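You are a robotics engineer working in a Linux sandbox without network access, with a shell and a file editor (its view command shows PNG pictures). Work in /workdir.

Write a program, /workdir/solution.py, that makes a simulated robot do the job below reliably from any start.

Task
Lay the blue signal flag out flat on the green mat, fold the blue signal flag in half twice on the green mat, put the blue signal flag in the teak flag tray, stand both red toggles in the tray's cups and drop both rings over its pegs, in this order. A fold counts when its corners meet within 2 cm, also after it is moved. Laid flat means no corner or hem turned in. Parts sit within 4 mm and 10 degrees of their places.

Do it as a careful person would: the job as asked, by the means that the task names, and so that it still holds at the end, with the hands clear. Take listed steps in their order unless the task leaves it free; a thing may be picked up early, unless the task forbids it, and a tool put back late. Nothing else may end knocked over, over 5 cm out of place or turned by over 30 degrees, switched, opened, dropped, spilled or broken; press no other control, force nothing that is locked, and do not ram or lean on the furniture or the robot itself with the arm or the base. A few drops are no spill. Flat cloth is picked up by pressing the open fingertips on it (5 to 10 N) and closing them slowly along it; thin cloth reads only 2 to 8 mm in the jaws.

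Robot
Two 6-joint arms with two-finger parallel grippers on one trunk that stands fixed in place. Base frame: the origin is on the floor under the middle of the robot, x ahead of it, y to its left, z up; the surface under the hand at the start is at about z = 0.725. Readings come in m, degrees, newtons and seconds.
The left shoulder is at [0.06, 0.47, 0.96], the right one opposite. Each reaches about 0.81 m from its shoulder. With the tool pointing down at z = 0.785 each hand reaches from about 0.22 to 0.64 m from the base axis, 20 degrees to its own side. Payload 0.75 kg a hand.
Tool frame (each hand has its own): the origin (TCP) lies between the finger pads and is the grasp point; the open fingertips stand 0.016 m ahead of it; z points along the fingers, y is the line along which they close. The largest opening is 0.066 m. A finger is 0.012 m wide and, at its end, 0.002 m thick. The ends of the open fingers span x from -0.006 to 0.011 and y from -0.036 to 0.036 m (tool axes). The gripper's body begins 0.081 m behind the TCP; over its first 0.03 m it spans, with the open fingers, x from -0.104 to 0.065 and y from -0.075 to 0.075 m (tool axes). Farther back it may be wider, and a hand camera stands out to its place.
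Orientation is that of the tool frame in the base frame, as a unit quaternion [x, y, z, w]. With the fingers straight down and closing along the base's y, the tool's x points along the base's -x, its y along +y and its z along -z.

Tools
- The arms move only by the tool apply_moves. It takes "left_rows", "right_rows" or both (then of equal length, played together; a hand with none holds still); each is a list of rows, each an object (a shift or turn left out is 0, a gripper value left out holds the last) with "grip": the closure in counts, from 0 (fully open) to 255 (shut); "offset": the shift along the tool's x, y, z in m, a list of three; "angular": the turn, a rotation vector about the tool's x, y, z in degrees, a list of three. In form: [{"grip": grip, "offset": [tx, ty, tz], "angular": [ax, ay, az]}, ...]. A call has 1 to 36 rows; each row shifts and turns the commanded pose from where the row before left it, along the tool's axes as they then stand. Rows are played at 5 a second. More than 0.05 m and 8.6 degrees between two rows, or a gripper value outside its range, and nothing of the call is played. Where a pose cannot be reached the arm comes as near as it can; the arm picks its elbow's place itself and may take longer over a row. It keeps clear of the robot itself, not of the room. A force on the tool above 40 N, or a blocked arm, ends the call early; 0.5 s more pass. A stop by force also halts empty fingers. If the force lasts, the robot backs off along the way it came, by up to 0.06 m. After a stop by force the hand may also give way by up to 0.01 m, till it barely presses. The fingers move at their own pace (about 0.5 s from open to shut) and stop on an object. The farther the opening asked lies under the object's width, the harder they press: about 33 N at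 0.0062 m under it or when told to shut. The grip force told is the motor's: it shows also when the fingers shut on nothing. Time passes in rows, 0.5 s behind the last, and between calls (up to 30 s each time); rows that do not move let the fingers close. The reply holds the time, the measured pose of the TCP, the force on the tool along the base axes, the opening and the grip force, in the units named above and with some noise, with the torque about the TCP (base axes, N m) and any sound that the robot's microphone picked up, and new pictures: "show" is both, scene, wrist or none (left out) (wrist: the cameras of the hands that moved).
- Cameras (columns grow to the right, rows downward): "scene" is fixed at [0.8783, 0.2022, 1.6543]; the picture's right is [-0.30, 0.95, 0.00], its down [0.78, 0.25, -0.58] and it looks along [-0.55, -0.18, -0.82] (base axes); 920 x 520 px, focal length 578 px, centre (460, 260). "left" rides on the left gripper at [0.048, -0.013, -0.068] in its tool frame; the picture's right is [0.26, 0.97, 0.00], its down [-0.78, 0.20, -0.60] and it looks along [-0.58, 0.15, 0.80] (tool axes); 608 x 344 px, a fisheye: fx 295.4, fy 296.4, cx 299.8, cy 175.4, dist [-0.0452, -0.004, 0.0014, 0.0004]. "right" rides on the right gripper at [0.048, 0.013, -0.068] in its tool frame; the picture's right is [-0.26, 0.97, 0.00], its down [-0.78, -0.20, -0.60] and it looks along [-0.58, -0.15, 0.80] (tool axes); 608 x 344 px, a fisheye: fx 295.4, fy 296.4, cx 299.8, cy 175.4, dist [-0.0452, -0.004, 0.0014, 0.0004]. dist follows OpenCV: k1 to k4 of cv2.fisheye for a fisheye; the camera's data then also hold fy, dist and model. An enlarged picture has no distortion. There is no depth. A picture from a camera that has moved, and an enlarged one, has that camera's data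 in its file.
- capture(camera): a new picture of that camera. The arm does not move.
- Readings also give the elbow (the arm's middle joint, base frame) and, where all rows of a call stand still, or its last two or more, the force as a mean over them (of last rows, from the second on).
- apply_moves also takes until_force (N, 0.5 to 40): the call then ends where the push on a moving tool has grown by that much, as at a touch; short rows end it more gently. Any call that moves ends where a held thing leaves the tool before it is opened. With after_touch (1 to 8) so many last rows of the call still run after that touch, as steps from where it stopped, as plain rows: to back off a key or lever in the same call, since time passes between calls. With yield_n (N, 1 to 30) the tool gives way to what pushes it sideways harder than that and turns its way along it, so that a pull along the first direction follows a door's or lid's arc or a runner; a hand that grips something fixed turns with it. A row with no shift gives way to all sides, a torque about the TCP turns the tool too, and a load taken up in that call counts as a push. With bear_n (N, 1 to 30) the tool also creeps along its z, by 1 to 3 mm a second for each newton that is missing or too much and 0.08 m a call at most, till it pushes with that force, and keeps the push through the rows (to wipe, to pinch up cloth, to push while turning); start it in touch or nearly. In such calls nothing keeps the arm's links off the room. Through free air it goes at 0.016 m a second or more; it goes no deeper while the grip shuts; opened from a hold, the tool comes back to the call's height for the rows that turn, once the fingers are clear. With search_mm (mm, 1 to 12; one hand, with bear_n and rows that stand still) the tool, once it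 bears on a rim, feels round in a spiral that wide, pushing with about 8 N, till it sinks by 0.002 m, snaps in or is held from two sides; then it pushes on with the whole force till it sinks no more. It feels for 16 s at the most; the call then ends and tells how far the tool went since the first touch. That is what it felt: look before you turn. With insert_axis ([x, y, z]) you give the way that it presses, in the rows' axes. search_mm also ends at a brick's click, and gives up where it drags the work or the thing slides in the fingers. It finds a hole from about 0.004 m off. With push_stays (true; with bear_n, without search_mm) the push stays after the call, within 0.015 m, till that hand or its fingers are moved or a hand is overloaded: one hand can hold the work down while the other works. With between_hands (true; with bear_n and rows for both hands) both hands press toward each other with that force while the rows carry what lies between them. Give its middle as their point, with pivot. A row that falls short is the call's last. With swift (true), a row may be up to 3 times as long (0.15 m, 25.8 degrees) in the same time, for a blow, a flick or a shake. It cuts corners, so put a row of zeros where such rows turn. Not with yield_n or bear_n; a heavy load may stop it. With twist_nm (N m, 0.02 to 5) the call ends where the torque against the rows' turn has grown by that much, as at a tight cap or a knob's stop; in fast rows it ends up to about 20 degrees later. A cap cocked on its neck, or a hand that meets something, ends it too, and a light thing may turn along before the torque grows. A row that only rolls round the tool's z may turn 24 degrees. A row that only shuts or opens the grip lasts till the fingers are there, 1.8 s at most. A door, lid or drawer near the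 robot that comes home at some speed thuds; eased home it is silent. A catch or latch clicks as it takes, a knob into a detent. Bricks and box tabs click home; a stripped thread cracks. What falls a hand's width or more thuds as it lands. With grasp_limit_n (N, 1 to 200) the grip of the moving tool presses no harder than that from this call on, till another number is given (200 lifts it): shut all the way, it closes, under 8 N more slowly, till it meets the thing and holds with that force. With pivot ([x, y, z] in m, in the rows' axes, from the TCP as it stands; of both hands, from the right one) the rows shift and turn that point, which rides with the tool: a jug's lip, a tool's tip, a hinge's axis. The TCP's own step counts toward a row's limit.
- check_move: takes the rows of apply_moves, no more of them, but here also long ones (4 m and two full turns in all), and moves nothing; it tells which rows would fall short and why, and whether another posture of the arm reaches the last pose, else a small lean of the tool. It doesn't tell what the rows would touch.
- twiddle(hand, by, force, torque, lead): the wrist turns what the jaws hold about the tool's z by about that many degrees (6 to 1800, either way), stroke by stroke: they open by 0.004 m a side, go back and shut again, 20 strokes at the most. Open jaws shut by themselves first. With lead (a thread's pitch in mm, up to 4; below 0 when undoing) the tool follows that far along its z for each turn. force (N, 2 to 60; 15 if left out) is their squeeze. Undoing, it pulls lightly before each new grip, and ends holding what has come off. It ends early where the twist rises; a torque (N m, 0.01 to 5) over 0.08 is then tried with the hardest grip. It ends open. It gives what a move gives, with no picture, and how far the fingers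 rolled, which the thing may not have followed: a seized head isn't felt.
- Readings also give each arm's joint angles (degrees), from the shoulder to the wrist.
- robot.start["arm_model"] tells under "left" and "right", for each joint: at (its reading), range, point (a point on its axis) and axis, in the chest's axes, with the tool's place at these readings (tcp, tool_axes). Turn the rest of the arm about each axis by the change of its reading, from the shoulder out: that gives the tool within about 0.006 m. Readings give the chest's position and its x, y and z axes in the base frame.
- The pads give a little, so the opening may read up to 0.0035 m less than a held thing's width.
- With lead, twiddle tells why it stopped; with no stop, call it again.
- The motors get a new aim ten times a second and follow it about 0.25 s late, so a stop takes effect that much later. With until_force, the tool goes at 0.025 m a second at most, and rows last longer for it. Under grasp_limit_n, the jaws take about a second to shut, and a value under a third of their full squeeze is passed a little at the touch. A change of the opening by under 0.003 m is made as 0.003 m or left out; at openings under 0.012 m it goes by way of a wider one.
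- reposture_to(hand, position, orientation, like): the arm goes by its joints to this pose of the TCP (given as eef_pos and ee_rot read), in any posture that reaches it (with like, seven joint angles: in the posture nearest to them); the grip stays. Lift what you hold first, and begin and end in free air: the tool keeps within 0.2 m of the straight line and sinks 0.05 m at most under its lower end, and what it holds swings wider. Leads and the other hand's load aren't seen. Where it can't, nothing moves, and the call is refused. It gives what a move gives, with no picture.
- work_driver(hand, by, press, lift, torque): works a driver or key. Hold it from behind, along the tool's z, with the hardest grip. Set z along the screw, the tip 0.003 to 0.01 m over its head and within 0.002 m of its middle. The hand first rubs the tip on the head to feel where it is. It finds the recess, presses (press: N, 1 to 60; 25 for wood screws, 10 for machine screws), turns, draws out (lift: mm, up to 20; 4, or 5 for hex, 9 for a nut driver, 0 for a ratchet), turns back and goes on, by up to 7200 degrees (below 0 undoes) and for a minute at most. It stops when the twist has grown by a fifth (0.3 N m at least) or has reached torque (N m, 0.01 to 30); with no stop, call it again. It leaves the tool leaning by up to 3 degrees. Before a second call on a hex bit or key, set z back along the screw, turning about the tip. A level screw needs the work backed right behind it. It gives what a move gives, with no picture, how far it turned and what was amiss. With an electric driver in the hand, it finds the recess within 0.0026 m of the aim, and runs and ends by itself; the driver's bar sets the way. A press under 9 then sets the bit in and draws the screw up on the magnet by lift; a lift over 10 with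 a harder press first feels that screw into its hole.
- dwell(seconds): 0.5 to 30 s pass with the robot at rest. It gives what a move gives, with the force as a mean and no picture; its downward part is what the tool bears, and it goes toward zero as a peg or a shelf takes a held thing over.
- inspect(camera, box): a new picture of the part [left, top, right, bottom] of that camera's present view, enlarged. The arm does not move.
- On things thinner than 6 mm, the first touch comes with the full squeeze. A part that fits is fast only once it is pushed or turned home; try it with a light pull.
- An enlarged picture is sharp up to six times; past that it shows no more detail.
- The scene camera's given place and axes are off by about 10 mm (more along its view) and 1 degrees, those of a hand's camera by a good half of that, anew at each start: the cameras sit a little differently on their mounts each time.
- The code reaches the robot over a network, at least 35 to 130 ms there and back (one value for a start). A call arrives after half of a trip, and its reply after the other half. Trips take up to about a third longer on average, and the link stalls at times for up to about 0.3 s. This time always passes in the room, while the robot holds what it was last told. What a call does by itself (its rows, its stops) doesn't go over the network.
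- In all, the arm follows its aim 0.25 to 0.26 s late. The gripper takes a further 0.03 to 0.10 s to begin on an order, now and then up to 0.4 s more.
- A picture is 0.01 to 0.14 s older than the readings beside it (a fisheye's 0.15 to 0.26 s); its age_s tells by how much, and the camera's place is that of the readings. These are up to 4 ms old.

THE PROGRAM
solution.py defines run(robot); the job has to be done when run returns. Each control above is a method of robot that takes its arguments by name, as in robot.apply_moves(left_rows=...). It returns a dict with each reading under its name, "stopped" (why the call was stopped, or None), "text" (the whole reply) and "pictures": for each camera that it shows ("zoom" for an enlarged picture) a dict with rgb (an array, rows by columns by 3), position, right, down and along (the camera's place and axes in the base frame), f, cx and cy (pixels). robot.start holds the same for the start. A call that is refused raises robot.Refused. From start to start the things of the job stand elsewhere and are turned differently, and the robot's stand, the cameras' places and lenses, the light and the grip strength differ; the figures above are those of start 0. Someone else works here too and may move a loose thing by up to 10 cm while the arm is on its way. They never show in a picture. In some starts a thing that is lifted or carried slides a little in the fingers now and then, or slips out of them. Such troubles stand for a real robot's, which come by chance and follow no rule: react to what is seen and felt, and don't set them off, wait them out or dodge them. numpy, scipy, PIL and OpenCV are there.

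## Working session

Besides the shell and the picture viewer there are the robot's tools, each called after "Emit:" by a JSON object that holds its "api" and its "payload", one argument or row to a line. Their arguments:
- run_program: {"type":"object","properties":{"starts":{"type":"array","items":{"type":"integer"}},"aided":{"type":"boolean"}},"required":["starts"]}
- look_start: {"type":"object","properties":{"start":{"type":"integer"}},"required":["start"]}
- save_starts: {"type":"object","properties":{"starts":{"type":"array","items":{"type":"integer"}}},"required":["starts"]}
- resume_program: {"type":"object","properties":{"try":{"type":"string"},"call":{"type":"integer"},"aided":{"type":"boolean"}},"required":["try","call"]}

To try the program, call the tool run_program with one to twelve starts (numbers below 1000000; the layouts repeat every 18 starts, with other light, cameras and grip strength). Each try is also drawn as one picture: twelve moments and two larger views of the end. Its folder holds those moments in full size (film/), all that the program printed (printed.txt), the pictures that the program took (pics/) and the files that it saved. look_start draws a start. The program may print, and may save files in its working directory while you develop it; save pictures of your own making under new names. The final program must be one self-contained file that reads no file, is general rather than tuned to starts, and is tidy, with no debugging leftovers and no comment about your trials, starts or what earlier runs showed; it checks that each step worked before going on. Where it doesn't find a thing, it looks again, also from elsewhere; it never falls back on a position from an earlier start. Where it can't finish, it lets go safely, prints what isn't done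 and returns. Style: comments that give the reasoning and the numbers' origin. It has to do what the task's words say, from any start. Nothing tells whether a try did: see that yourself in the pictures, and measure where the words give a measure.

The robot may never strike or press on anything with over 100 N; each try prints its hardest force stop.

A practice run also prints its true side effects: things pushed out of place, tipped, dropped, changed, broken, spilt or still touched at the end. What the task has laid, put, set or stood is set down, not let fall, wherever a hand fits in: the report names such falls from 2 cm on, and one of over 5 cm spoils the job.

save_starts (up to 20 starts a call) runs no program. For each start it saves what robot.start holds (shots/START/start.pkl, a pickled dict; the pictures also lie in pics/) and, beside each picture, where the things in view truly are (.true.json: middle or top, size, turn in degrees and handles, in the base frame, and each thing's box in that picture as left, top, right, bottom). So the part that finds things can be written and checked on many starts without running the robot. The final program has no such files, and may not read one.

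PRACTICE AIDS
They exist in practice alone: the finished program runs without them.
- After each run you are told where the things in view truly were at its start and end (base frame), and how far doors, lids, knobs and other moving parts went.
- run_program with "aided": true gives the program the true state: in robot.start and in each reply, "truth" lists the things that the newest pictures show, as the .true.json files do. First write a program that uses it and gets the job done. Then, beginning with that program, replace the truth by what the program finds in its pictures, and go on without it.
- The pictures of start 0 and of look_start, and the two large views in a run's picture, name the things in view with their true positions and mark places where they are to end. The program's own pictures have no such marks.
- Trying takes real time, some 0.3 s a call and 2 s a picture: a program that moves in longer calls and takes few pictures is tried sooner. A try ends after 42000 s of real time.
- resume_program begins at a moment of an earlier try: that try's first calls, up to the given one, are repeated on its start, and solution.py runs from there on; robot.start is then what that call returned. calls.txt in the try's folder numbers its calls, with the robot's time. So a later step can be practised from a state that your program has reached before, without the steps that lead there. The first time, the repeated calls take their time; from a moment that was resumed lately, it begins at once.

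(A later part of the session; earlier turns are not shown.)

```bash
cd /workdir; cat src/20_arm.py src/25_clear.py
```

```text
# ---------------------------------------------------------------- arms and cameras

HAND = 0.2      # from the wrist's centre to the TCP, as in the arm model
# How far each joint trails its command through friction, measured in free air.
STICTION = np.radians([0.17, 0.9, 0.5, 0.3, 0.5, 0.35])
# The torque per radian of lead, from how far the hand gives under a known push.
STIFFNESS = np.array([200.0, 200.0, 170.0, 30.0, 45.0, 30.0])


class SceneCamera:
    name = "scene"

    def __init__(self):
        self.mount, self.balance = np.zeros(6), np.ones(3)

    def camera_pose(self, told, joints):
        return told @ nudge(self.mount)


class Arm:
    """One arm: its kinematics, its calibration and the pose last commanded.

    The readings come from the motors, so the true pose is that of joints which
    stand off by small constant angles. All callers work in true poses.
    """

    def __init__(self, name, start):
        self.name, self.side = name, 1 if name == "left" else -1
        model = start["arm_model"][name]
        self.real = [j for j, axis in enumerate(model["axis"]) if np.any(axis)]
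        chest = frame(np.array(start["chest axes"]).T, start["chest position"])
        self.axes = unit(np.array(model["axis"])[self.real] @ chest[:3, :3].T)
        self.points = apply(chest, np.array(model["point"])[self.real])
        self.zero = np.radians(model["at"])[self.real]
        self.limits = np.radians(model["range"])[self.real]
        u, _, v = np.linalg.svd(np.array(model["tool_axes"]).T)
        self.home = chest @ frame(u @ v, model["tcp"])
        self.shoulder = self.points[1]
        self.offsets, self.mount, self.balance = np.zeros(6), np.zeros(6), np.ones(3)
        self.joints = self.zero
        self.read(start)
        self.command, self.grip, self.push = self.joints, 0.0, np.zeros(3)

    def read(self, reply):
        def get(key):
            return reply[f"{self.name}_{key}"]
        self.told = frame(Rotation.from_quat(get("ee_rot")).as_matrix(), get("eef_pos"))
        # The pose is read more finely than the joint angles, so these are refined from it.
        self.joints = self.solve(self.told, np.radians(get("joint angles"))[self.real])[0]
        self.width, self.force = get("grip_width"), np.array(get("ft_force"))

    def chain(self, q):
        """Tool pose, joint axes and a point on each axis at the joint angles q."""
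        T, axes, points = np.eye(4), [], []
        for axis, point, angle in zip(self.axes, self.points, q - self.zero):
            axes.append(T[:3, :3] @ axis)
            points.append(T[:3, :3] @ point + T[:3, 3])
            R = turn(axis * angle)
            T = T @ frame(R, point - R @ point)
        return T @ self.home, np.array(axes), np.array(points)

    def solve(self, goal, q=None):
        """Joint angles for a tool pose by damped Newton steps, and whether they reach it."""
        q = np.array(self.joints if q is None else q)
        for _ in range(60):
            T, axes, points = self.chain(q)
            # The hand's length weighs turns against shifts.
            miss = np.r_[goal[:3, 3] - T[:3, 3], HAND * rotvec(goal[:3, :3] @ T[:3, :3].T)]
            if np.linalg.norm(miss) < 5e-5:
                return q, True
            J = np.c_[np.cross(axes, T[:3, 3] - points), HAND * axes].T
            step = np.linalg.solve(J.T @ J + 1e-5 * np.eye(6), J.T @ miss)
            q = np.clip(q + step * min(1, 0.3 / np.abs(step).max()), *self.limits.T)
        return q, False

    def posture(self, goal):
        """The usual joint angles (elbow up, wrist bent down) for a pose, or None."""
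        azimuth = self.outward(goal[:3, 3] - HAND * goal[:3, 2])
        roll = wrapped(bearing(goal[:3, 1]) - 90 - azimuth)
        for guess in (roll, roll - 360 * np.sign(roll)):
            q, reached = self.solve(goal, np.radians([-self.side * azimuth, 20, 100, 0, 60,
                                                      self.side * np.clip(guess, -170, 170)]))
            if reached and q[4] > 0:
                return q
        return None

    def error(self, q):
        """What turns a pose as read at the joint angles q into the true one."""
        return self.chain(q + self.offsets)[0] @ inverse(self.chain(q)[0])

    def camera_pose(self, told, joints):
        return self.error(joints) @ told @ nudge(self.mount)

    @property
    def pose(self):
        return self.chain(self.joints + self.offsets)[0]

    def outward(self, point):
        return bearing(np.asarray(point)[:2] - self.shoulder[:2])

    def stretch(self, goal):
        """Distance from shoulder to wrist; the arm is straight at 0.606 m."""
        return np.linalg.norm(goal[:3, 3] - HAND * goal[:3, 2] - self.shoulder)

    def line(self, goals, counts):
        """Joint angles (as read) along straight lines through true poses."""
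        q, last, track = self.joints + self.offsets, self.pose, []
        for goal, n in zip(goals, counts):
            for i in range(n):
                q = self.solve(between(last, goal, (i + 1) / n), q)[0]
                track.append(q - self.offsets)
            dbg('reach', self, goal, q)
            last = goal
        return track

    def bend(self, q, force):
        """The lead of each joint that makes the fingertips push with this force."""
        T, axes, points = self.chain(q)
        return np.cross(axes, tips_of(T) - points) @ force / STIFFNESS

    def commands(self, track, push):
        """Joint commands for a track: each joint is led by as much as friction holds it back.

        The push of the fingertips changes to the new one over the first rows.
        """
        lead = self.command - self.joints - self.bend(self.joints, self.push)
        last, out = self.joints, []
        for i, q in enumerate(track):
            lead = np.clip(lead + 6 * (q - last), -STICTION, STICTION)
            share = min(1, (i + 1) / min(len(track), 3))
            out.append(q + lead + self.bend(q, self.push + share * (push - self.push)))
            last = q
        self.push = push
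        return out

    def reckon(self, track):
        """Correct the command, which the robot does not report, after a move in free air.

        Pressing and stops shift it, but a joint that has just moved trails it by its stiction.
        """
        lead = self.command - self.joints
        lately = track[-1] - track[max(len(track) - 4, 0)]
        lead = np.where(np.abs(lately) > 1.5 * STICTION, np.sign(lately) * STICTION, lead)
        self.command = self.joints + np.clip(lead, -2 * STICTION, 2 * STICTION)


class Rig:
    """Both arms and the three cameras behind the robot's calls."""

    def __init__(self, robot):
        self.robot = robot
        self.left, self.right = self.arms = [Arm(n, robot.start) for n in ("left", "right")]
        self.scene = SceneCamera()
        self.reply = robot.start

    def look(self, camera, box=None):
        if box is None:
            picture = self.robot.capture(camera=camera.name)["pictures"][camera.name]
        else:
            box = [int(round(b)) for b in box]
            picture = self.robot.inspect(camera=camera.name, box=box)["pictures"]["zoom"]
        return View(picture, camera, getattr(camera, "joints", None))

    def play(self, commands, grips=None, **options):
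        """Send each arm through its list of joint commands, one row each."""
        rows = {arm: [] for arm in commands}
        for k in range(len(next(iter(commands.values())))):
            ends = {arm: (arm.chain(arm.command)[0], arm.chain(c[k])[0]) for arm, c in commands.items()}
            # A row may shift by 0.05 m and turn by 8.6 degrees; swift ones by three times that.
            scale = 3 if options.get("swift") else 1
            n = max(count_rows(A, B, 0.049 * scale, 0.148 * scale) for A, B in ends.values())
            for arm, (A, B) in ends.items():
                arm.command = commands[arm][k]
                for i in range(n):
                    step = inverse(between(A, B, i / n)) @ between(A, B, (i + 1) / n)
                    rows[arm].append({"offset": step[:3, 3].round(6).tolist(),
                                      "angular": np.degrees(rotvec(step[:3, :3])).round(4).tolist()})
                    if grips and arm in grips:
                        arm.grip = rows[arm][-1]["grip"] = float(np.clip(grips[arm][k], 0, 255))
        for first in range(0, len(rows[arm]), 36):
            part = {a.name + "_rows": r[first:first + 36] for a, r in rows.items()}
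            self.reply = self.robot.apply_moves(**part, **options)
            for arm in self.arms:
                arm.read(self.reply)
            if self.reply["stopped"]:
                dbg('log', 'STOP', self.reply['t'], self.reply['stopped'][:70])
                for arm in commands:
                    arm.command = arm.joints
                break
        return self.reply

    def run(self, tracks, rest=0, free=True, jaws=None, push=None, **options):
        """Follow joint tracks, while the jaws go evenly to the given openings."""
        count = len(next(iter(tracks.values())))
        grips = {arm: np.linspace(arm.grip, 255 * (1 - width / JAW), count + 1)[1:]
                 for arm, width in (jaws or {}).items()}
        commands = {arm: arm.commands(track, push[arm] if push else np.zeros(3))
                    for arm, track in tracks.items()}
        starts = {arm: arm.joints for arm in tracks}
        reply = self.play({arm: c + c[-1:] * rest for arm, c in commands.items()},
                          {arm: np.r_[g, [g[-1]] * rest] for arm, g in grips.items()}, **options)
        if free and not push and not reply["stopped"] and "bear_n" not in options:
            for arm, track in tracks.items():
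                arm.reckon([starts[arm]] + track)
        return reply

    def move(self, paths, speed=0.15, **options):
        """Move on straight lines through true poses, the arms in step; speed is in m/s."""
        paths = {arm: p if isinstance(p, list) else [p] for arm, p in paths.items()}
        counts = np.max([[count_rows(A, B, speed / 5, 0.13) for A, B in zip([arm.pose] + p, p)]
                         for arm, p in paths.items()], axis=0)
        return self.run({arm: arm.line(p, counts) for arm, p in paths.items()}, **options)

    def travel(self, goals, height=0.08, **options):
        """Go up till all of each hand is so far above the table, across, and down to the goals."""
        def raised(T):
            lowest = min(apply(T, BODY_POINTS)[:, 2].min(), tips_of(T)[2] - 0.033 * abs(T[2, 1]))
            return shifted(T, UP * max(0.0, TABLE + height - lowest))
        ways = {arm: [arm.pose, raised(arm.pose), raised(goal), goal] for arm, goal in goals.items()}
        postures = {arm: arm.posture(way[2]) for arm, way in ways.items()}
        if any(q is None for q in postures.values()):
            raise Trouble("a place is out of reach")
        tracks = {arm: [arm.joints] for arm in goals}
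        for leg in range(3):
            count = max(count_rows(way[leg], way[leg + 1], 0.046, 0.135) for way in ways.values())
            if all(np.allclose(way[leg], way[leg + 1], atol=0.004) for way in ways.values()) and leg != 1:
                continue
            for arm, way in ways.items():
                q = first = tracks[arm][-1] + arm.offsets
                for share in np.arange(1, count + 1) / count:
                    T = between(way[leg], way[leg + 1], share)
                    if leg == 1:
                        # The joints choose the way round, so that none of them meets its stop.
                        q = first + share * (postures[arm] - first)
                        T[:3, :3] = arm.chain(q)[0][:3, :3]
                    q = arm.solve(T, q)[0]
                    tracks[arm].append(q - arm.offsets)
        return self.run({arm: track[1:] for arm, track in tracks.items()}, **options)

    def peer(self, goals, height=0.08, **options):
        """Travel to these poses and return what each hand's camera sees there."""
        # The pictures are up to 0.26 s old, so the hands rest a moment first.
        reply = self.travel(goals, height, rest=2, show="wrist", **options)
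        return {arm: View(reply["pictures"][arm.name], arm, arm.joints) for arm in goals}

    def close_up(self, camera, view, points):
        """An enlarged picture round these points; view is the camera's present whole picture."""
        pixels, size = view.pixels(np.array(points)), np.array(view.rgb.shape[1::-1])
        low, high = np.clip(pixels.min(0), 0, size - 50), np.clip(pixels.max(0), 50, size)
        return self.look(camera, np.r_[low, np.maximum(high, low + 50)])

    def settle(self, goals, within=0.001, tries=6, level=False):
        """Work off what is left between the hands and their goals; level: sideways only."""
        for _ in range(tries):
            commands = {}
            for arm, goal in goals.items():
                miss = (tips_of(goal) - tips_of(arm.pose)) * [1, 1, 0.3 if level else 1]
                twist = rotvec(goal[:3, :3] @ arm.pose[:3, :3].T)
                if np.linalg.norm(miss) > within or np.linalg.norm(twist) > 0.02:
                    step = arm.line([goal], [1])[0] - arm.joints
                    lead = arm.command - arm.joints
                    # A joint that has to turn back is first freed of most of its old lead.
                    back = (np.abs(step) > 0.15 * STICTION) & (lead * np.sign(step) < 0.5 * STICTION)
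                    lead = np.where(back, 0.5 * STICTION * np.sign(step), lead)
                    commands[arm] = [arm.joints + lead + step]
            if not commands:
                return True
            self.play(commands)
        return False

    def hold(self, arms, rows, jaws=None, **options):
        """Stand still for so many rows, while the jaws go to the given openings."""
        grips = {arm: np.linspace(arm.grip, 255 * (1 - width / JAW), rows + 1)[1:]
                 for arm, width in (jaws or {}).items()}
        return self.play({arm: [arm.command] * rows for arm in arms}, grips, **options)


def count_rows(A, B, shift, twist):
    """How many rows lead from one pose to another within these steps."""
    return int(np.ceil(max(np.linalg.norm(B[:3, 3] - A[:3, 3]) / shift,
                           np.linalg.norm(rotvec(A[:3, :3].T @ B[:3, :3])) / twist, 1)))
# ---------------------------------------------------------------- reach and clearance

REACH = 0.588                          # the longest stretch of an arm that still leaves it nimble
PLATFORM = np.array([0.18, 0.835])     # front and top of the robot's own platform, as pictured
# The hand as boxes (low corner, high corner) in tool axes, measured in pictures:
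# rail, body and wrist, stalk, the box on it, and the camera.
HAND_BOXES = np.array([
    [[-0.028, -0.076, -0.100], [0.028, 0.076, -0.074]],
    [[-0.030, -0.028, -0.225], [0.030, 0.028, -0.074]],
    [[-0.070, -0.020, -0.140], [-0.030, 0.020, -0.100]],
    [[-0.110, -0.026, -0.138], [-0.064, 0.026, -0.094]],
    [[0.028, -0.026, -0.094], [0.063, 0.026, -0.066]]])


def finger_points(opening):
    """Points along the edges of both fingers, which widen and thicken from tip to root."""
    return np.array([[0.0025 + sx * (0.006 + 0.022 * s), sy * (opening / 2 + t * (0.002 + 0.025 * s)),
                      TIP - 0.075 * s]
                     for s in np.linspace(0, 1, 9) for sx in (-1, 1) for sy in (-1, 1) for t in (0, 1)])


BODY_POINTS = np.array([low + share * (high - low) for low, high in HAND_BOXES
                        for share in itertools.product(np.linspace(0, 1, 4), repeat=3)])


def platform_gap(T):
    p = apply(T, BODY_POINTS)
    return np.maximum(p[:, 0] - PLATFORM[0], p[:, 2] - PLATFORM[1]).min()


def hand_gap(A, B):
    """The least distance between the bodies of two hands."""
    def one_way(T):
        p = apply(T, BODY_POINTS)[:, None]
        out = np.maximum(HAND_BOXES[:, 0] - p, p - HAND_BOXES[:, 1])
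        return np.linalg.norm(np.maximum(out, 0), axis=-1).min()
    return min(one_way(inverse(A) @ B), one_way(inverse(B) @ A))
```

```bash
cd /workdir; cat src/40_touch.py src/60_flag.py
```

```text
# ---------------------------------------------------------------- handling cloth

def lifted(poses, height):
    return {arm: shifted(T, UP * height) for arm, T in poses.items()}


def tilted(R, way, degrees):
    """Tool axes turned so that the top of the hand leans the given way."""
    return turn(np.cross(UP, way) * np.radians(degrees)) @ R


def rolled(T, angle):
    """The pose with the line between its fingertips so many radians off level."""
    axis = unit(np.cross(T[:3, 1], UP))
    return tips_at(tips_of(T), turn(axis * (angle - np.arcsin(T[2, 1]))) @ T[:3, :3])


def resting(T):
    """The pose raised so that the lowest edge of leaning fingertips is where their middle was."""
    return shifted(T, -UP * min(x * T[2, 0] for x in (-0.0035, 0.0085)))


def press(rig, goals, force, openings, within=0.002, clear=0.014):
    """Set the fingertips down on their goals, aiming from so far above, and bear on them."""
    goals = {arm: resting(T) for arm, T in goals.items()}
    rig.move(lifted(goals, clear + 0.02), 0.2, jaws=openings)
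    rig.move(lifted(goals, clear), 0.06, free=False)
    rig.settle(lifted(goals, clear), within, tries=2, level=True)
    rig.move(lifted(goals, 0.0005), 0.04, free=False)
    bear(rig, list(goals), force)


def bear(rig, arms, force):
    """Push straight down until each hand feels this force."""
    asked = {arm: force for arm in arms}
    for _ in range(4):
        rig.run({arm: [arm.joints] * 2 for arm in arms}, rest=1,
                push={arm: -UP * f for arm, f in asked.items()})
        # On the way down the joints' friction adds about 2 N to the reading.
        felt = {arm: arm.force[2] - 2.0 for arm in arms}
        if all(-0.2 < f / force - 1 < 0.7 for f in felt.values()):
            return
        asked = {arm: np.clip(asked[arm] + 0.5 * (force - felt[arm]), 0.6 * force, 1.6 * force)
                 for arm in arms}


def let_up(rig, arms):
    """Take the push off first, so that the fingertips rise without plucking at the cloth."""
    rig.run({arm: [arm.joints] * 2 for arm in arms}, push={arm: -UP for arm in arms})
    rig.move({arm: [shifted(arm.pose, UP * h) for h in (0.004, 0.008, 0.035)] for arm in arms}, 0.1)


def levelling(arm, slope):
    """The command that gives the line between the fingertips this slope, by the wrist alone."""
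    T, axes, _ = arm.chain(arm.joints + arm.offsets)
    step = np.linalg.solve(axes[3:].T, (slope - np.arcsin(T[2, 1])) * unit(np.cross(T[:3, 1], UP)))
    lead = step + STICTION[3:] * np.clip(step / 0.003, -1, 1)
    return np.r_[arm.command[:3], (arm.joints + arm.bend(arm.joints, arm.push))[3:] + lead]


def stroke(rig, goals, force, stages):
    """Slide the bearing fingertips through stages of openings; each stage lists those of its rows.

    Half a degree of slope would lift one fingertip off the cloth, so it is
    corrected between the stages.
    """
    slopes = {arm: np.arcsin(T[2, 1]) for arm, T in goals.items()}
    for stage in zip(*(stages[arm] for arm in goals)):
        for _ in range(3):
            reply = rig.play({arm: [levelling(arm, slopes[arm])] * len(stage[0]) for arm in goals},
                             {arm: 255 * (1 - np.array(w) / JAW) for arm, w in zip(goals, stage)})
            dbg('stroke', rig, goals, slopes)
            if not reply["stopped"]:
                break
            # Cloth that creeps under the pads can read as a slip, which ends the call and the push.
            for arm in goals:
                arm.push = np.zeros(3)
            stage = [w[-1:] for w in stage]
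            bear(rig, list(goals), force)


def pinch(rig, goals, force, opening):
    """Shut the bearing fingers slowly; a ridge of cloth rises between them."""
    stages = [[opening], [opening - 0.006], [opening - 0.013], [opening / 2 - 0.0025], [0, 0]]
    stroke(rig, goals, force, {arm: stages for arm in goals})


def dipped(T, way, dip, opening):
    """The pose with the fingertip on the given side lower than the other one by dip."""
    return rolled(T, -dip / opening * np.sign(T[:3, 1] @ way))


def drag(rig, goals, force, speed=0.05):
    """Slide the bearing fingertips to new places; the cloth goes with them."""
    ways = {arm: (tips_of(T) - tips_of(arm.pose)) * [1, 1, 0] for arm, T in goals.items()}
    # The cloth's friction on the mat is about half of the push.
    push = {arm: force * (0.5 * d / (np.linalg.norm(d) + 0.004) - UP) for arm, d in ways.items()}
    rig.move({arm: tips_at(at(tips_of(T), tips_of(arm.pose)[2]), T[:3, :3])
              for arm, T in goals.items()}, speed, push=push)


def lay_down(rig, poses, way, sweep):
    """Let go of a hem that was carried this way, and brush it on so that it falls forward."""
    opening = 0.012
    # The front finger stays where it is; the one behind steps back.
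    poses = {arm: shifted(T, -T[:3, 1] * np.sign(T[:3, 1] @ way) * opening / 2)
             for arm, T in poses.items()}
    rig.move(poses, 0.04, jaws={arm: opening for arm in poses}, rest=1)
    dbg('state', rig, 'open', list(poses))
    paths = {}
    for arm, T in poses.items():
        tilt = np.degrees(np.arcsin(T[:3, 2] @ -way))
        for upright in (0.7 * tilt, tilt, tilt + 10, tilt + 20):
            end = tips_at(at(tips_of(T) + way * sweep, TABLE + 0.014), tilted(T[:3, :3], way, -upright))
            if platform_gap(end) > 0.012 and arm.stretch(end) < REACH:
                break
        paths[arm] = [end, shifted(end, UP * 0.04)]
    rig.move(paths, 0.06)
# ---------------------------------------------------------------- spreading the flag

AHEAD, LEFT = np.array([1.0, 0.0, 0.0]), np.array([0.0, 1.0, 0.0])
TUNE = dict()


def choose_place(rig, mat):
    """Where to spread the flag, as (near hem, middle line): on the mat and clear of the board."""
    things = wooden_things(rig.look(rig.scene))
    board = [part[:, 1].min() for part in things if part[:, 1].min() > mat.place[1]]
    clutter = min(board, default=mat.place[1] + MAT[1] / 2) - 0.012
    room = (MAT - FLAG) / 2 - 0.008
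    # Both hands reach best near the robot's middle line.
    middle = min(np.clip(0.0, mat.place[1] - room[1], mat.place[1] + room[1]), clutter - FLAG[1] / 2)
    near = mat.place[0] - FLAG[0] / 2
    return np.array([np.clip(0.27, near - room[0], near + room[0]), max(middle, mat.place[1] - room[1])])


def view_sides(rig, corners):
    """Each hand's picture of its side of the flag."""
    hems = {rig.left: (corners[0], corners[3]), rig.right: (corners[1], corners[2])}
    return rig.peer({arm: lookout(arm, (a.spot(0.02, 0.05) + b.spot(0, 0.05)) / 2, 0.28, -arm.side * 100)
                     for arm, (a, b) in hems.items()}, jaws={arm: JAW for arm in hems})


def shortfalls(corners):
    """How much shorter than the flag's own its left, near, right and far hems measure."""
    points = np.array([corner.point for corner in corners])
    return np.tile(FLAG, 2) - np.linalg.norm(points - np.roll(points, 1, 0), axis=1)


def survey(rig, mat, corners):
    """Look at the flag from both sides: its outermost points, or its corners if it lies flat."""
    views = view_sides(rig, corners)
    dbg('keep', rig, 'sides', *views.values())
    middle = np.mean([c.point for c in corners], axis=0)
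    borders = {arm: Border(view, middle + LEFT * arm.side * 0.13, np.array([0.24, 0.16]), 0.001, mat)
               for arm, view in views.items()}
    sides = [rig.left, rig.right, rig.right, rig.left]
    tips = [borders[arm].extreme(way) for arm, way in zip(sides, DIAGONALS)]
    if any(tip is None for tip in tips):
        return None, False
    outer = corners_from(tips)
    # Off the mat the white strip is not told from the table, hence the wide search.
    exact = [corner.seen(views[arm], 0.04, (0.14, 0.08)) for corner, arm in zip(outer, sides)]
    dbg('corners', rig, 'outer', outer)
    dbg('corners', rig, 'exact', exact)
    # A corner that is turned in would leave a gap; one that only curls up moves 12 mm at most.
    whole = all(corner is None or np.linalg.norm(tip - corner.point) < 0.016 or not mat.covers(corner.point, 0.006)
                for tip, corner in zip(tips, exact))
    best = corners_from([tip if corner is None else corner.point for tip, corner in zip(tips, exact)])
    if whole and np.all(np.abs(shortfalls(best)) < [0.012, 0.02, 0.012, 0.02]):
        return best, True
    return outer, False


def spread(rig, corners, place, station):
    """Press on both side hems and draw them to where they belong.

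    The station counts from the near corners, or back from the far ones if it is negative.
    """
    force, goals, ends = 6.0, {}, {}
    pair = corners[:2] if station > 0 else corners[:1:-1]
    # On the left the finger has to stay on the white strip, clear of the pleats.
    for arm, corner, inset in zip(rig.arms, pair, (0.012, 0.02)):
        corner.inward = -arm.side * np.sign(station) * np.cross(UP, corner.along)
        goals[arm] = tips_at(corner.spot(abs(station), inset), attitude(bearing(corner.inward), 15))
    rig.travel(lifted(goals, 0.05), 0.05)
    press(rig, goals, force, {arm: JAW for arm in goals}, 0.004, 0.008)
    for arm, corner in zip(rig.arms, pair):
        inset = (tips_of(arm.pose) - corner.point) @ corner.inward
        # The hands run on by about 6 mm. Taut cloth would rise in a ridge between them.
        y = place[1] + arm.side * (FLAG[1] / 2 - TUNE.get('slack', 0.0095) - inset)
        ends[arm] = tips_at([place[0] + 0.004 + station % FLAG[0], y, TABLE], attitude(-arm.side * 90, 15))
    drag(rig, ends, force)
    let_up(rig, rig.arms)
    return corners_from([at(place + [FLAG[0] / 2, 0] + way[:2] * FLAG / 2, TABLE) for way in DIAGONALS])


def lay_flat(rig, mat, place):
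    """Bring the flag to lie flat at the place, and return its corners."""
    corners = None
    for attempt in range(7):
        flat = False
        if corners:
            corners, flat = survey(rig, mat, corners)
        if not corners:
            rig.travel({arm: resting_place(arm) for arm in rig.arms})
            corners = rough_flag(rig, mat)
            if corners:
                corners, flat = survey(rig, mat, corners)
        dbg('state', rig, f'flat={flat}', [])
        if not corners:
            continue
        middle = np.mean([corner.point for corner in corners], axis=0)[:2]
        if flat and np.abs(middle - place - [FLAG[0] / 2, 0]).max() < 0.02:
            return corners
        left, near, right, far = shortfalls(corners)
        if min(near, far) > 0.04 or flat:
            station = 0.135
        elif max(left, right) > 0.012:
            # A ruck across the flag comes out when the hem that lies farther off its place is drawn there.
            station = -0.05 if middle[0] < place[0] + FLAG[0] / 2 else 0.05
        else:
            station = 0.07 if near > far else -0.07
        dbg('log', 'station', station, mm(shortfalls(corners)))
        corners = spread(rig, corners, place, station)
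    raise Trouble("the flag does not lie flat")


def view_layers(rig, corners):
    """Measure these corners of the doubled flag; returns them, and where the upper ones lie inside."""
    views = rig.peer({arm: tips_at(c.spot(0.015, 0.0, 0.062), attitude(bearing(c.inward), 12))
                      for arm, c in corners.items()}, 0.05, jaws={arm: JAW for arm in corners})
    seen, gaps = {}, {}
    for arm, corner in corners.items():
        seen[arm] = corner = corner.seen(views[arm], lengths=(0.08, 0.07))
        dbg('keep', rig, 'layers', views[arm])
        if corner is None:
            return None, None
        zoom = rig.close_up(arm, views[arm], [corner.spot(s, d) for s in (-0.01, 0.06) for d in (-0.01, 0.03)])
        dbg('keep', rig, 'layersz', zoom)
        gaps[arm] = corner.upper(zoom)
        dbg('upper', rig, arm, corner, gaps[arm])
    return seen, gaps


def even_hems(rig, corners):
    """Where the upper corner has fallen short, draw the two layers together between the fingertips."""
    for attempt in range(3):
        corners, gaps = view_layers(rig, corners)
        if corners is None:
            raise Trouble("the corners of the first fold are not where they were laid")
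        short = {arm: gap for arm, gap in gaps.items() if gap is not None and gap[0] > 0.009}
        if not short or attempt == 2:
            return corners, gaps
        goals, stages = {}, {}
        count = int(np.ceil(min(max(gap[0] for gap in short.values()), 0.03) / 0.009))
        for arm, gap in short.items():
            corner, opening = corners[arm], np.clip(gap[0] + 0.017, 0.03, 0.06)
            T = tips_at(corner.spot(0.002 + opening / 2, gap[1] + 0.010), attitude(bearing(corner.inward)))
            goals[arm] = dipped(T, -corner.along, 0.0005, opening)
            stages[arm] = [[opening - min(gap[0] - 0.002, 0.03) * i / count] for i in range(count + 1)]
        press(rig, goals, 8.0, {arm: stages[arm][0][0] for arm in goals}, 0.0015, 0.018)
        stroke(rig, goals, 8.0, stages)
        let_up(rig, list(goals))
        dbg('state', rig, 'micro', list(goals))
```

```bash
cd /workdir; cat dev/zcommon.py dev/z2.py; sed -n '/^def stow/,/^def run/p' dev/y10.py; cat dev/devtools.py
```

```text
def intool(rig, tag, arm, ids):
    C = true_corners(rig)
    log('   T', tag, *[f"{i}:{mm(apply(inverse(arm.pose), C[i]) - [0, 0, TIP])}" for i in ids])

def pairs(rig, tag):
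    rig.look(rig.scene) if not rig.reply.get('truth') else None
    C = true_corners(rig); f = truth(rig)[0]
    log(f"P {tag:7s} t{rig.reply['t']:.0f} L short/in/z", mm([C[0,0]-C[3,0], C[0,1]-C[3,1]]), mm(C[[0,3],2]-TABLE), 'R', mm([C[1,0]-C[2,0], C[2,1]-C[1,1]]), mm(C[[1,2],2]-TABLE), 'at', mm(C[0,:2]), mm(C[1,:2]), f['lies_open'], f['top_z'])

def fold1(rig, corners, place, final):
    arms = left, right = rig.arms
    o, goals = TUNE['open1'], {}
    for arm, a, b in ((left, 0, 3), (right, 1, 2)):
        along = unit(corners[b].point - corners[a].point); inward = -arm.side * np.cross(UP, along)
        goals[arm] = tips_at((corners[a].point + corners[b].point) / 2 + inward * 0.016 + along * TUNE['bias'][a], attitude(bearing(inward), 5))
    rig.travel(lifted(goals, 0.04), 0.05, jaws={a: o for a in arms})
    press(rig, goals, TUNE['f1'], {a: o for a in arms}, 0.0012, 0.01); pinch(rig, goals, TUNE['f1'], o)
    rig.look(rig.scene); C = true_corners(rig)
    log('PINCH', *[f"{a.name[0]} w{a.width*1000:.1f} aim {mm(tips_of(a.pose)-tips_of(goals[a]))} d {mm([tips_of(a.pose)[0]-C[i,0], C[3-i,0]-tips_of(a.pose)[0]])}" for i, a in enumerate(arms)])
    if min(a.width for a in arms) < 0.0005: raise Trouble('no pinch')
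    span = min(np.linalg.norm(tips_of(left.pose) - tips_of(right.pose)) + 0.003, FLAG[1] - 0.034)
    l = (FLAG[0] - o) / 2; D = l + TUNE['run']; e = final + 0.03
    def hands(x, h, tilt):
        return {a: tips_at([x, place[1] + a.side * span / 2, TABLE + h], tilted(attitude(-a.side * 90, 5), -AHEAD, tilt)) for a in arms}
    def path(P): return {a: [p[a] for p in P] for a in arms}
    x0 = np.mean([tips_of(a.pose)[0] for a in arms])
    rig.run({a: [a.joints] for a in arms}, push={a: -UP for a in arms})
    rig.move(path([lifted({a: a.pose for a in arms}, 0.03), hands(x0, l + 0.03, 0), hands(e + D, l + 0.03, 25)]), 0.12, rest=3)
    P = [hands(e + D * (1 - s), h, t) for s, h, t in ((0.38, l - 0.005, 22), (0.745, 0.51 * l, 18), (0.89, 0.33 * l, 14), (0.97, 0.025, 10), (1, 0.014, 6))]
    rig.run({a: a.line(p, [1] * len(p)) for a, p in path(P).items()}, swift=True, free=False)
    log('   plat', mm([platform_gap(a.pose) for a in arms]), rig.reply['stopped'] or '')
    end = hands(final, 0.006, -22)
    rig.move(end, 0.06)
    rig.hold(arms, 2, jaws={a: 0.014 for a in arms})
    rig.move({a: shifted(T, -T[:3, 2] * 0.04) for a, T in end.items()}, 0.08, show='wrist'); pairs(rig, 'free')
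    return {a: Corner([final + l - 0.011, place[1] + a.side * FLAG[1] / 2], -AHEAD, -a.side * LEFT) for a in arms}


def shape(rig, tag):
    C = true_corners(rig); f = truth(rig)[0]; D = np.linalg.norm(C[:, None] - C, axis=2) * 1000; m = C.mean(0) * [1, 1, 0] + TABLE * UP
    log(f"Q {tag:7s} t{rig.reply['t']:.0f} MAX {D.max():.0f} at {mm(m[:2])} {mm(C - m)} open {f['lies_open']} top {f['top_z']}".replace(', ', ','), *[f"w{a.width*1000:.1f}" for a in rig.arms], (rig.reply['stopped'] or '')[:60])

def least(values, good):
    for v in values:
        if good(v): break
    return v

def aimed(rig, arm, T, force, opening, clear):
    aim = T
    for attempt in range(3):
        press(rig, {arm: aim}, force, {arm: opening}, 0.0012, clear)
        miss = (tips_of(arm.pose) - tips_of(T)) * [1, 1, 0]; log('   miss', arm.name[0], (miss[:2] * 1000).round(1), round(wrapped(bearing(arm.pose[:3,1])-bearing(T[:3,1])),1))
        if attempt == 2 or (abs(miss[1]) < 0.0025 and abs(miss[0]) < 0.005): return
        aim = shifted(aim, -0.6 * miss); rig.run({arm: [arm.joints] * 2}, push={arm: -UP}); rig.move({arm: shifted(arm.pose, UP * 0.015)}, 0.04)
ORDER=[216,217,218,219,220,221,222,223,224,228,230,232]
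SWINGS = {  # travel, height, tilt; the first is the start
 'now': [(0, 192, 30), (90, 152, 22), (176, 80, 8), (210, 52, 0), (229, 28, -6), (236, 16, -10)],
 'fast': [(0, 185, 30), (115, 130, 20), (205, 58, 4), (240, 22, -8)],
}
def gather(rig, arm, T, force, opening, share):
    start = tips_of(arm.pose); way = unit(T[:3, 1] * [1, 1, 0]) * -np.sign(T[1, 1])
    stroke(rig, {arm: T}, force, {arm: [[opening]]})
    for w in (opening - 0.007, opening - 0.016, opening - 0.03, 0.016, 0.0):
        E = tips_at(at(start + way * share * (opening - max(w, 0.003)) / 2, tips_of(arm.pose)[2]), T[:3, :3])
        rig.move({arm: E}, 0.02, push={arm: force * (0.15 * way - UP)}, jaws={arm: w})
        if rig.reply['stopped']: arm.push = np.zeros(3); bear(rig, [arm], force)
        stroke(rig, {arm: T}, force, {arm: [[w]]})
    log('   gathered', mm(tips_of(arm.pose) - start))

def fold2(rig, mat, arm):
    other = rig.left if arm is rig.right else rig.right; s = arm.side; o = TUNE['o2']
    C = true_corners(rig); y = C[:, 1].mean(); hem = at([C[:, 0].mean(), y], TABLE); yaw = bearing(C[0] + C[3] - C[1] - C[2]) - 90
    spot = hem - heading(yaw) * TUNE['back'] + LEFT * TUNE['ybias']; yaw += TUNE['delta']
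    L = least(range(0, 30, 2), lambda l: max(arm.stretch(tips_at(spot + UP * 0.05 - LEFT * d, attitude(yaw, l))) for d in (0, 0.03)) < REACH - 0.005)
    N = tips_at(spot, attitude(yaw, L))
    if TUNE['kink']:
        K = tips_at(hem - heading(yaw) * 0.122, attitude(yaw, 8))
        rig.travel({other: resting_place(other), arm: shifted(K, UP * 0.05)}, 0.07, jaws={arm: 0.016})
        press(rig, {arm: K}, 6.0, {arm: 0.016}, 0.002, 0.024); let_up(rig, [arm]); rig.hold([arm], 1, show='wrist'); shape(rig, 'kink')
    rig.travel({other: resting_place(other), arm: shifted(N, UP * 0.06)}, 0.07, jaws={arm: o})
    aimed(rig, arm, N, TUNE['f2'], o, 0.022)
    gather(rig, arm, N, TUNE['f2'], o, 1.0); rig.hold([arm], 1, show='wrist'); shape(rig, 'shut')
    if arm.width < 0.0005: raise Trouble('no near pinch')
    l = (FLAG[1] - o) / 2; x0, y0 = tips_of(arm.pose)[:2]
    yend = mat.place[1] - 0.105 if s > 0 else -0.14; ystart = yend + 0.275; x1 = min(mat.place[0] - 0.02, 0.40)
    def pose(x, y, h, yaw, tilt, lean=0):
        make = lambda t: tips_at([x, y, TABLE + h], tilted(attitude(yaw, lean), -LEFT, tilt - s * t))
        return make(least(range(0, 50, 2), lambda t: arm.stretch(make(t)) < REACH - 0.01))
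    rig.run({arm: [arm.joints]}, push={arm: -UP})
    rig.move({arm: [pose(x0, y0, 0.02, yaw, 0, L), pose(x0, y0, 0.09, yaw, 0, L), pose(x0, y0, 0.15, yaw, 0, L / 2), pose(x0, y0, l + 0.045, yaw, 0)]}, 0.08, rest=2, show='wrist'); shape(rig, 'hang')
    P = [pose(x1, ystart - d / 1000, h / 1000, 0, t) for d, h, t in SWINGS[TUNE['swing']]]
    rig.move({arm: [shifted(P[0], UP * 0.01), P[0]]}, 0.09, rest=4)
    rig.run({arm: arm.line(P[1:], [1] * (len(P) - 1))}, swift=True, free=False)
    end = pose(x1, yend, 0.008, 0, -22)
    rig.move({arm: end}, 0.06)
    rig.hold([arm], 2, jaws={arm: 0.016})
    rig.move({arm: shifted(end, -end[:3, 2] * 0.05)}, 0.08, show='wrist'); shape(rig, 'FOLD2')

def nudge_layer(rig, arm, spot, d, force):
    out = arm.outward(spot)
    T = tips_at(spot, attitude(out, least(range(0, 45, 3), lambda l: arm.stretch(tips_at(spot + UP * 0.06 + heading(out) * 0.015, attitude(out, l))) < REACH - 0.01)))
    rig.travel({arm: shifted(T, UP * 0.04)}, 0.05, jaws={arm: 0.003})
    press(rig, {arm: T}, force, {arm: 0.003}, 0.004, 0.02); a = tips_of(arm.pose)
    drag(rig, {arm: shifted(arm.pose, d)}, force, 0.02); b = tips_of(arm.pose)
    let_up(rig, [arm]); rig.hold([arm], 1, show='wrist')
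    return b - a

SPOTS = dict(corner=(-0.03, -0.028), roll=(-0.125, -0.022), mid=(-0.075, -0.075), hem=(-0.025, -0.1))
MOVES = [('corner', 'y+'), ('roll', 'x-'), ('mid', 'y-'), ('roll', 'x+'), ('roll', 'y+'), ('corner', 'x+'), ('hem', 'y-'), ('corner', 'x-'), ('roll', 'y-')]
@guarded
def run(robot):
    rig,mat=begin(robot); k=ORDER.index(START)
    TUNE.update(open1=0.044,f1=9.0,run=0.1,bias=(0.001,0.004),o2=0.065,f2=10.0,ybias=0.003,delta=-1.5,back=[0.045,0.06,0.08][k%3],swing=['now','fast'][k//3%2],kink=k//6)
    log('mode',*[f'{a}={b}' for a,b in TUNE.items()][8:])
    keeper=TrayKeeper(rig)
    rig.travel({arm: resting_place(arm) for arm in rig.arms})
    place=choose_place(rig,mat)
    keeper.find(); keeper.make_room(0.32,place[1]-FLAG[1]/2-0.012)
    corners=lay_flat(rig,mat,place)
    if k%4==0:
        arm=rig.left; p=corners[3].spot(0.007,0.007); out=arm.outward(p); T=tips_at(p,attitude(out,15))
        rig.travel({arm:shifted(T,UP*0.04)},0.05,jaws={arm:0.003}); press(rig,{arm:T},6.0,{arm:0.003},0.002,0.02); rig.hold([arm],1,show='wrist'); z=true_corners(rig)[3,2]
        robot.dwell(seconds=15); let_up(rig,[arm]); rig.hold([arm],3,show='wrist'); log('EAR',mm([z-TABLE,true_corners(rig)[3,2]-TABLE]))
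    ends=fold1(rig,corners,place,0.33)
    if np.ptp(true_corners(rig)[:,0])>0.04: raise Trouble('fold 1')
    fold2(rig,mat,rig.right if mat.place[1]<0.02 else rig.left)
    arm=rig.left; c=at(true_corners(rig).mean(0)+[-0.06,-0.07,0],TABLE)
    v=rig.peer({arm:lookout(arm,c,0.26,0,-10),rig.right:resting_place(rig.right)},jaws={arm:JAW})[arm]
    dbg('keep',rig,'FOLD2z',rig.close_up(arm,v,[c+[x,y,0] for x in (-0.11,0.11) for y in (-0.12,0.12)]))
    if np.ptp(true_corners(rig),axis=0).max()>0.08: return
    for j in range(5):
        name,w=MOVES[(5*k+j)%9]; d=(AHEAD if w[0]=='x' else LEFT)*(0.018 if w[1]=='+' else -0.018); C=true_corners(rig)
        spot=at(C[[0,3]].mean(0)[:2]+SPOTS[name],TABLE); went=nudge_layer(rig,arm,spot,d,5.0); D=true_corners(rig)-C
        log('DRAG',name,w,mm(went[:2]),'3',mm(D[3]),'0',mm(D[0,:2]),'1',mm(D[1,:2]),'2',mm(D[2,:2]))
    v=rig.peer({arm:lookout(arm,c,0.26,0,-10)},jaws={arm:JAW})[arm]; shape(rig,'END')
    dbg('keep',rig,'ENDz',rig.close_up(arm,v,[c+[x,y,0] for x in (-0.11,0.11) for y in (-0.12,0.12)]))
def stow(rig, keeper, apex):
    arm = rig.right; o = 0.056; tray = keeper.tray; spot = apex + LEFT * (o / 2 - 0.012)
    lean = least(range(0, 40, 2), lambda l: arm.stretch(tips_at(spot + UP * 0.05 + LEFT * o / 2, attitude(0, l))) < REACH - 0.005)
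    T = dipped(tips_at(spot, attitude(0, lean)), -LEFT, 0.0007, o)
    rig.travel({arm: shifted(T, UP * 0.06)}, 0.06, jaws={arm: o})
    press(rig, {arm: T}, 6.0, {arm: o}, 0.002, 0.03); stroke(rig, {arm: T}, 6.0, {arm: [[o]]}); dbg('wrist', rig, '3down', arm)
    E = tips_at(tips_of(arm.pose) + LEFT * (o - 0.005) / 2, T[:3, :3])
    rig.move({arm: E}, 0.016, push={arm: -6.0 * UP}, jaws={arm: 0}, rest=2, show='wrist'); shape(rig, 'scooped'); dbg('wrist', rig, '3shut', arm)
    rig.run({arm: [arm.joints]}, push={arm: -UP}); h = TUNE['carry']
    def hand(left, height, tilt):
        return tips_at(tray.world(Tray.INSIDE * [1, 0, 0] + [0, left, height]), tilted(attitude(tray.yaw, 0), -tray.pose[:3, 1], tilt))
    rig.move({arm: [shifted(E, UP * 0.03 - LEFT * 0.01), hand(0.16, h, 20), hand(0.06, max(0.055, h * 0.7), 20), hand(-0.07, 0.035, 5), hand(-0.07, 0.016, 0)]}, 0.1, show='wrist'); shape(rig, 'in')
    rig.hold([arm], 2, jaws={arm: 0.024})
    v = rig.peer({arm: lookout(arm, tray.world([-0.03, 0, 0]), 0.28, tray.yaw, -5)}, jaws={arm: JAW})[arm]; dbg('keep', rig, 'TRAY', v); shape(rig, 'TRAY')

def snap2(rig, tag, c):
    if 'sv' not in DEV: DEV['sv'] = rig.look(rig.scene)
    dbg('keep', rig, tag, rig.close_up(rig.scene, DEV['sv'], [[c[0] + x, c[1] + y, TABLE + z] for x in (-0.1, 0.1) for y in (-0.18, 0.18) for z in (0, 0.2)]))

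@guarded
def run(robot):
import pickle, os, time, traceback
np.set_printoptions(suppress=True,linewidth=200,precision=4)
_f=open("log.txt","w")
def log(*a):
    _f.write(" ".join(str(i) for i in a)+"\n"); _f.flush()
def thing(r,name): return [t for t in r.get('truth',[]) if t['name']==name]
def logflag(rig,tag=''):
    f=thing(rig.reply,'blue signal flag')
    if f: f=f[0]; log('   flag',tag,f['own_corners'],'open',f['lies_open'],'top',f['top_z'])
    return f
def logarm(rig,tag,goals=None):
    for a in goals or rig.arms:
        log(f"{tag:9s}{a.name[0]} t{rig.reply['t']:.1f} tip",tips_of(a.pose).round(4),'err',((tips_of(a.pose)-tips_of(goals[a]))*1000).round(1) if goals else '','F',a.force,'w',a.width,rig.reply[a.name+'_grasp_force'],rig.reply['stopped'] or '')
def save_cal(rig,mat,name='cal.pkl'):
    pickle.dump(dict(bal=[c.balance for c in [rig.scene]+rig.arms],fingers=[a.fingers for a in rig.arms],mat=mat.place,scene=rig.scene.mount,arms={a.name:(a.offsets,a.mount,a.command,a.grip) for a in rig.arms}),open(name,'wb'))
def load_cal(rig,name,cmd=False):
    d=pickle.load(open(name,'rb')); rig.scene.mount=d['scene']
    for c,b in zip([rig.scene]+rig.arms,d['bal']): c.balance=b
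    for a,f in zip(rig.arms,d['fingers']): a.fingers=f
    for a in rig.arms:
        a.offsets,a.mount=d['arms'][a.name][:2]
        if cmd: a.command,a.grip=d['arms'][a.name][2:]
    return Mat(*d['mat'])

_n=[0]
def snap(rig,tag,c=(0.42,0.02),half=0.26,z=TABLE):
    P=rig.scene_view.pixels(np.array([[c[0]+a*half*0.8,c[1]+b*half,z] for a in(-1,1) for b in(-1,1)]))
    v=rig.look(rig.scene,np.r_[np.maximum(P.min(0),0),np.minimum(P.max(0),[919,519])])
    keep(v,tag); return v
def keep(v,tag):
    _n[0]+=1; cv2.imwrite(f's{_n[0]:02d}_{tag}.jpg',np.clip(v.rgb[...,::-1],0,255).astype(np.uint8))
START=int(os.getcwd().split('start')[-1].split('_')[0])
VIEWS=[]; DEV=dict(off=np.zeros(2))
def pack(v): return dict(rgb=np.clip(v.rgb,0,255).astype(np.uint8),focal=v.focal,centre=v.centre,dist=v.dist,pose=v.pose,who=v.owner.name,tool=getattr(v.owner,'pose',None),width=getattr(v.owner,'width',None))
def mm(x): return (np.asarray(x)*1000).round().astype(int).tolist()
def truth(rig,name='blue signal flag'):
    if rig.reply.get('truth'): DEV['truth']=rig.reply['truth']
    return [t for t in DEV.get('truth',[]) if t['name']==name]
def true_corners(rig):
    f=truth(rig); return np.array(f[0]['own_corners'])+np.r_[DEV['off'],0] if f else None
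def dbg(kind,*a):
    if kind=='log': return log('  ',*a)
    if kind=='reach':
        e=np.linalg.norm(tips_of(a[0].chain(a[2])[0])-tips_of(a[1]))
        if e>0.002: log('   UNREACHED',a[0].name,mm(e),mm(tips_of(a[1])),np.degrees(a[2]).round())
        return
    rig=a[0]; t=f"t{rig.reply['t']:.0f}"
    if kind=='state':
        C=true_corners(rig); s=''
        if C is not None:
            f=truth(rig)[0]; D=np.linalg.norm(C[:,None]-C,axis=2)*1000
            s=f"C {mm(C-UP*TABLE)} d03 {D[0,3]:.0f} d12 {D[1,2]:.0f} MAX {D.max():.0f} open {f['lies_open']} top {f['top_z']}".replace(', ',',')
        log(f"S {a[1]:8s}",t,*[f"{x.name[0]}{mm(tips_of(x.pose)-UP*TABLE)}w{x.width*1000:.1f}".replace(', ',',') for x in a[2]],s,(rig.reply['stopped'] or '')[:50])
    elif kind=='stroke': log('     stroke',*[f"{x.name[0]} {np.degrees(np.arcsin(x.pose[2,1])-a[2][x]):.2f} z{(tips_of(x.pose)[2]-TABLE)*1000:.1f} F{x.force[2]:.0f} w{x.width*1000:.1f} |" for x in a[1]],(rig.reply['stopped'] or '')[:50])
    elif kind=='keep':
        truth(rig)
        for v in a[2:]: keep(v,a[1]+v.owner.name[0]); VIEWS.append((a[1],pack(v),DEV.get('truth'),DEV['off']))
    elif kind=='zoom': dbg('keep',rig,a[1],rig.look(a[2],(120,0,480,220)))
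    elif kind=='wrist': dbg('keep',rig,a[1],rig.look(a[2]))
    elif kind=='corners':
        C=true_corners(rig)
        log('   V',a[1],*[None if c is None else mm((c.point-(0 if C is None else C[i]))[:2]) for i,c in enumerate(a[2])])
    elif kind=='upper':
        C=true_corners(rig); arm,c,g=a[1:]; i=0 if c.inward[1]<0 else 1
        log('   V upper',arm.name[0],None if g is None else mm(g),'' if C is None else f"true {mm([(C[3-i]-c.point)@c.along,(C[3-i]-c.point)@c.inward])} corner err {mm((c.point-C[i])[:2])}")
    elif kind=='tray':
        T=truth(rig,'teak flag tray'); log('   V tray',t,mm(a[1].place[:2]),round(a[1].yaw,1),'' if not T else f"err {mm(a[1].place[:2]-T[0]['centre'][:2]-DEV['off'])} {a[1].yaw-T[0]['yaw']-90:.1f}")
    elif kind=='arm': x=a[2]; log(f"   A {a[1]:8s}",t,x.name[0],((tips_of(x.pose)-UP*TABLE)*1000).round(1),f"w{x.width*1000:.1f}",'F',x.force,(rig.reply['stopped'] or '')[:60],*a[3:])
    elif kind in globals(): globals()[kind](*a)
def begin(robot):
    """fresh start or resumed try"""
    path=f'/workdir/dev/cal/{START}.pkl'
    if robot.start['t']>1:
        s0=pickle.load(open('/workdir/shots/0/start.pkl','rb'))
        for k in ('arm_model','chest axes','chest position'): robot.start.setdefault(k,s0[k])
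    rig=Rig(robot)
    if os.path.exists(path) and (robot.start['t']>1 or DEV.get('cached',True)):
        mat=load_cal(rig,path)
        for x in rig.arms: x.grip=255*(1-x.width/JAW)
    else:
        mat=calibrate(rig); save_cal(rig,mat)
    import json
    T=json.load(open(f'/workdir/shots/{START%18}/pics/000_scene.true.json'))['things']
    DEV['off']=mat.place[:2]-[t for t in T if t['name']=='green mat'][0]['top'][:2]
    return rig,mat
def guarded(f):
    def run(robot):
        try: f(robot)
        except Trouble as e: log('TROUBLE',e); print('TROUBLE',e)
        except Exception: log(traceback.format_exc()); print('CRASH')
        finally: pickle.dump(VIEWS,open('views.pkl','wb'))
    return run
```

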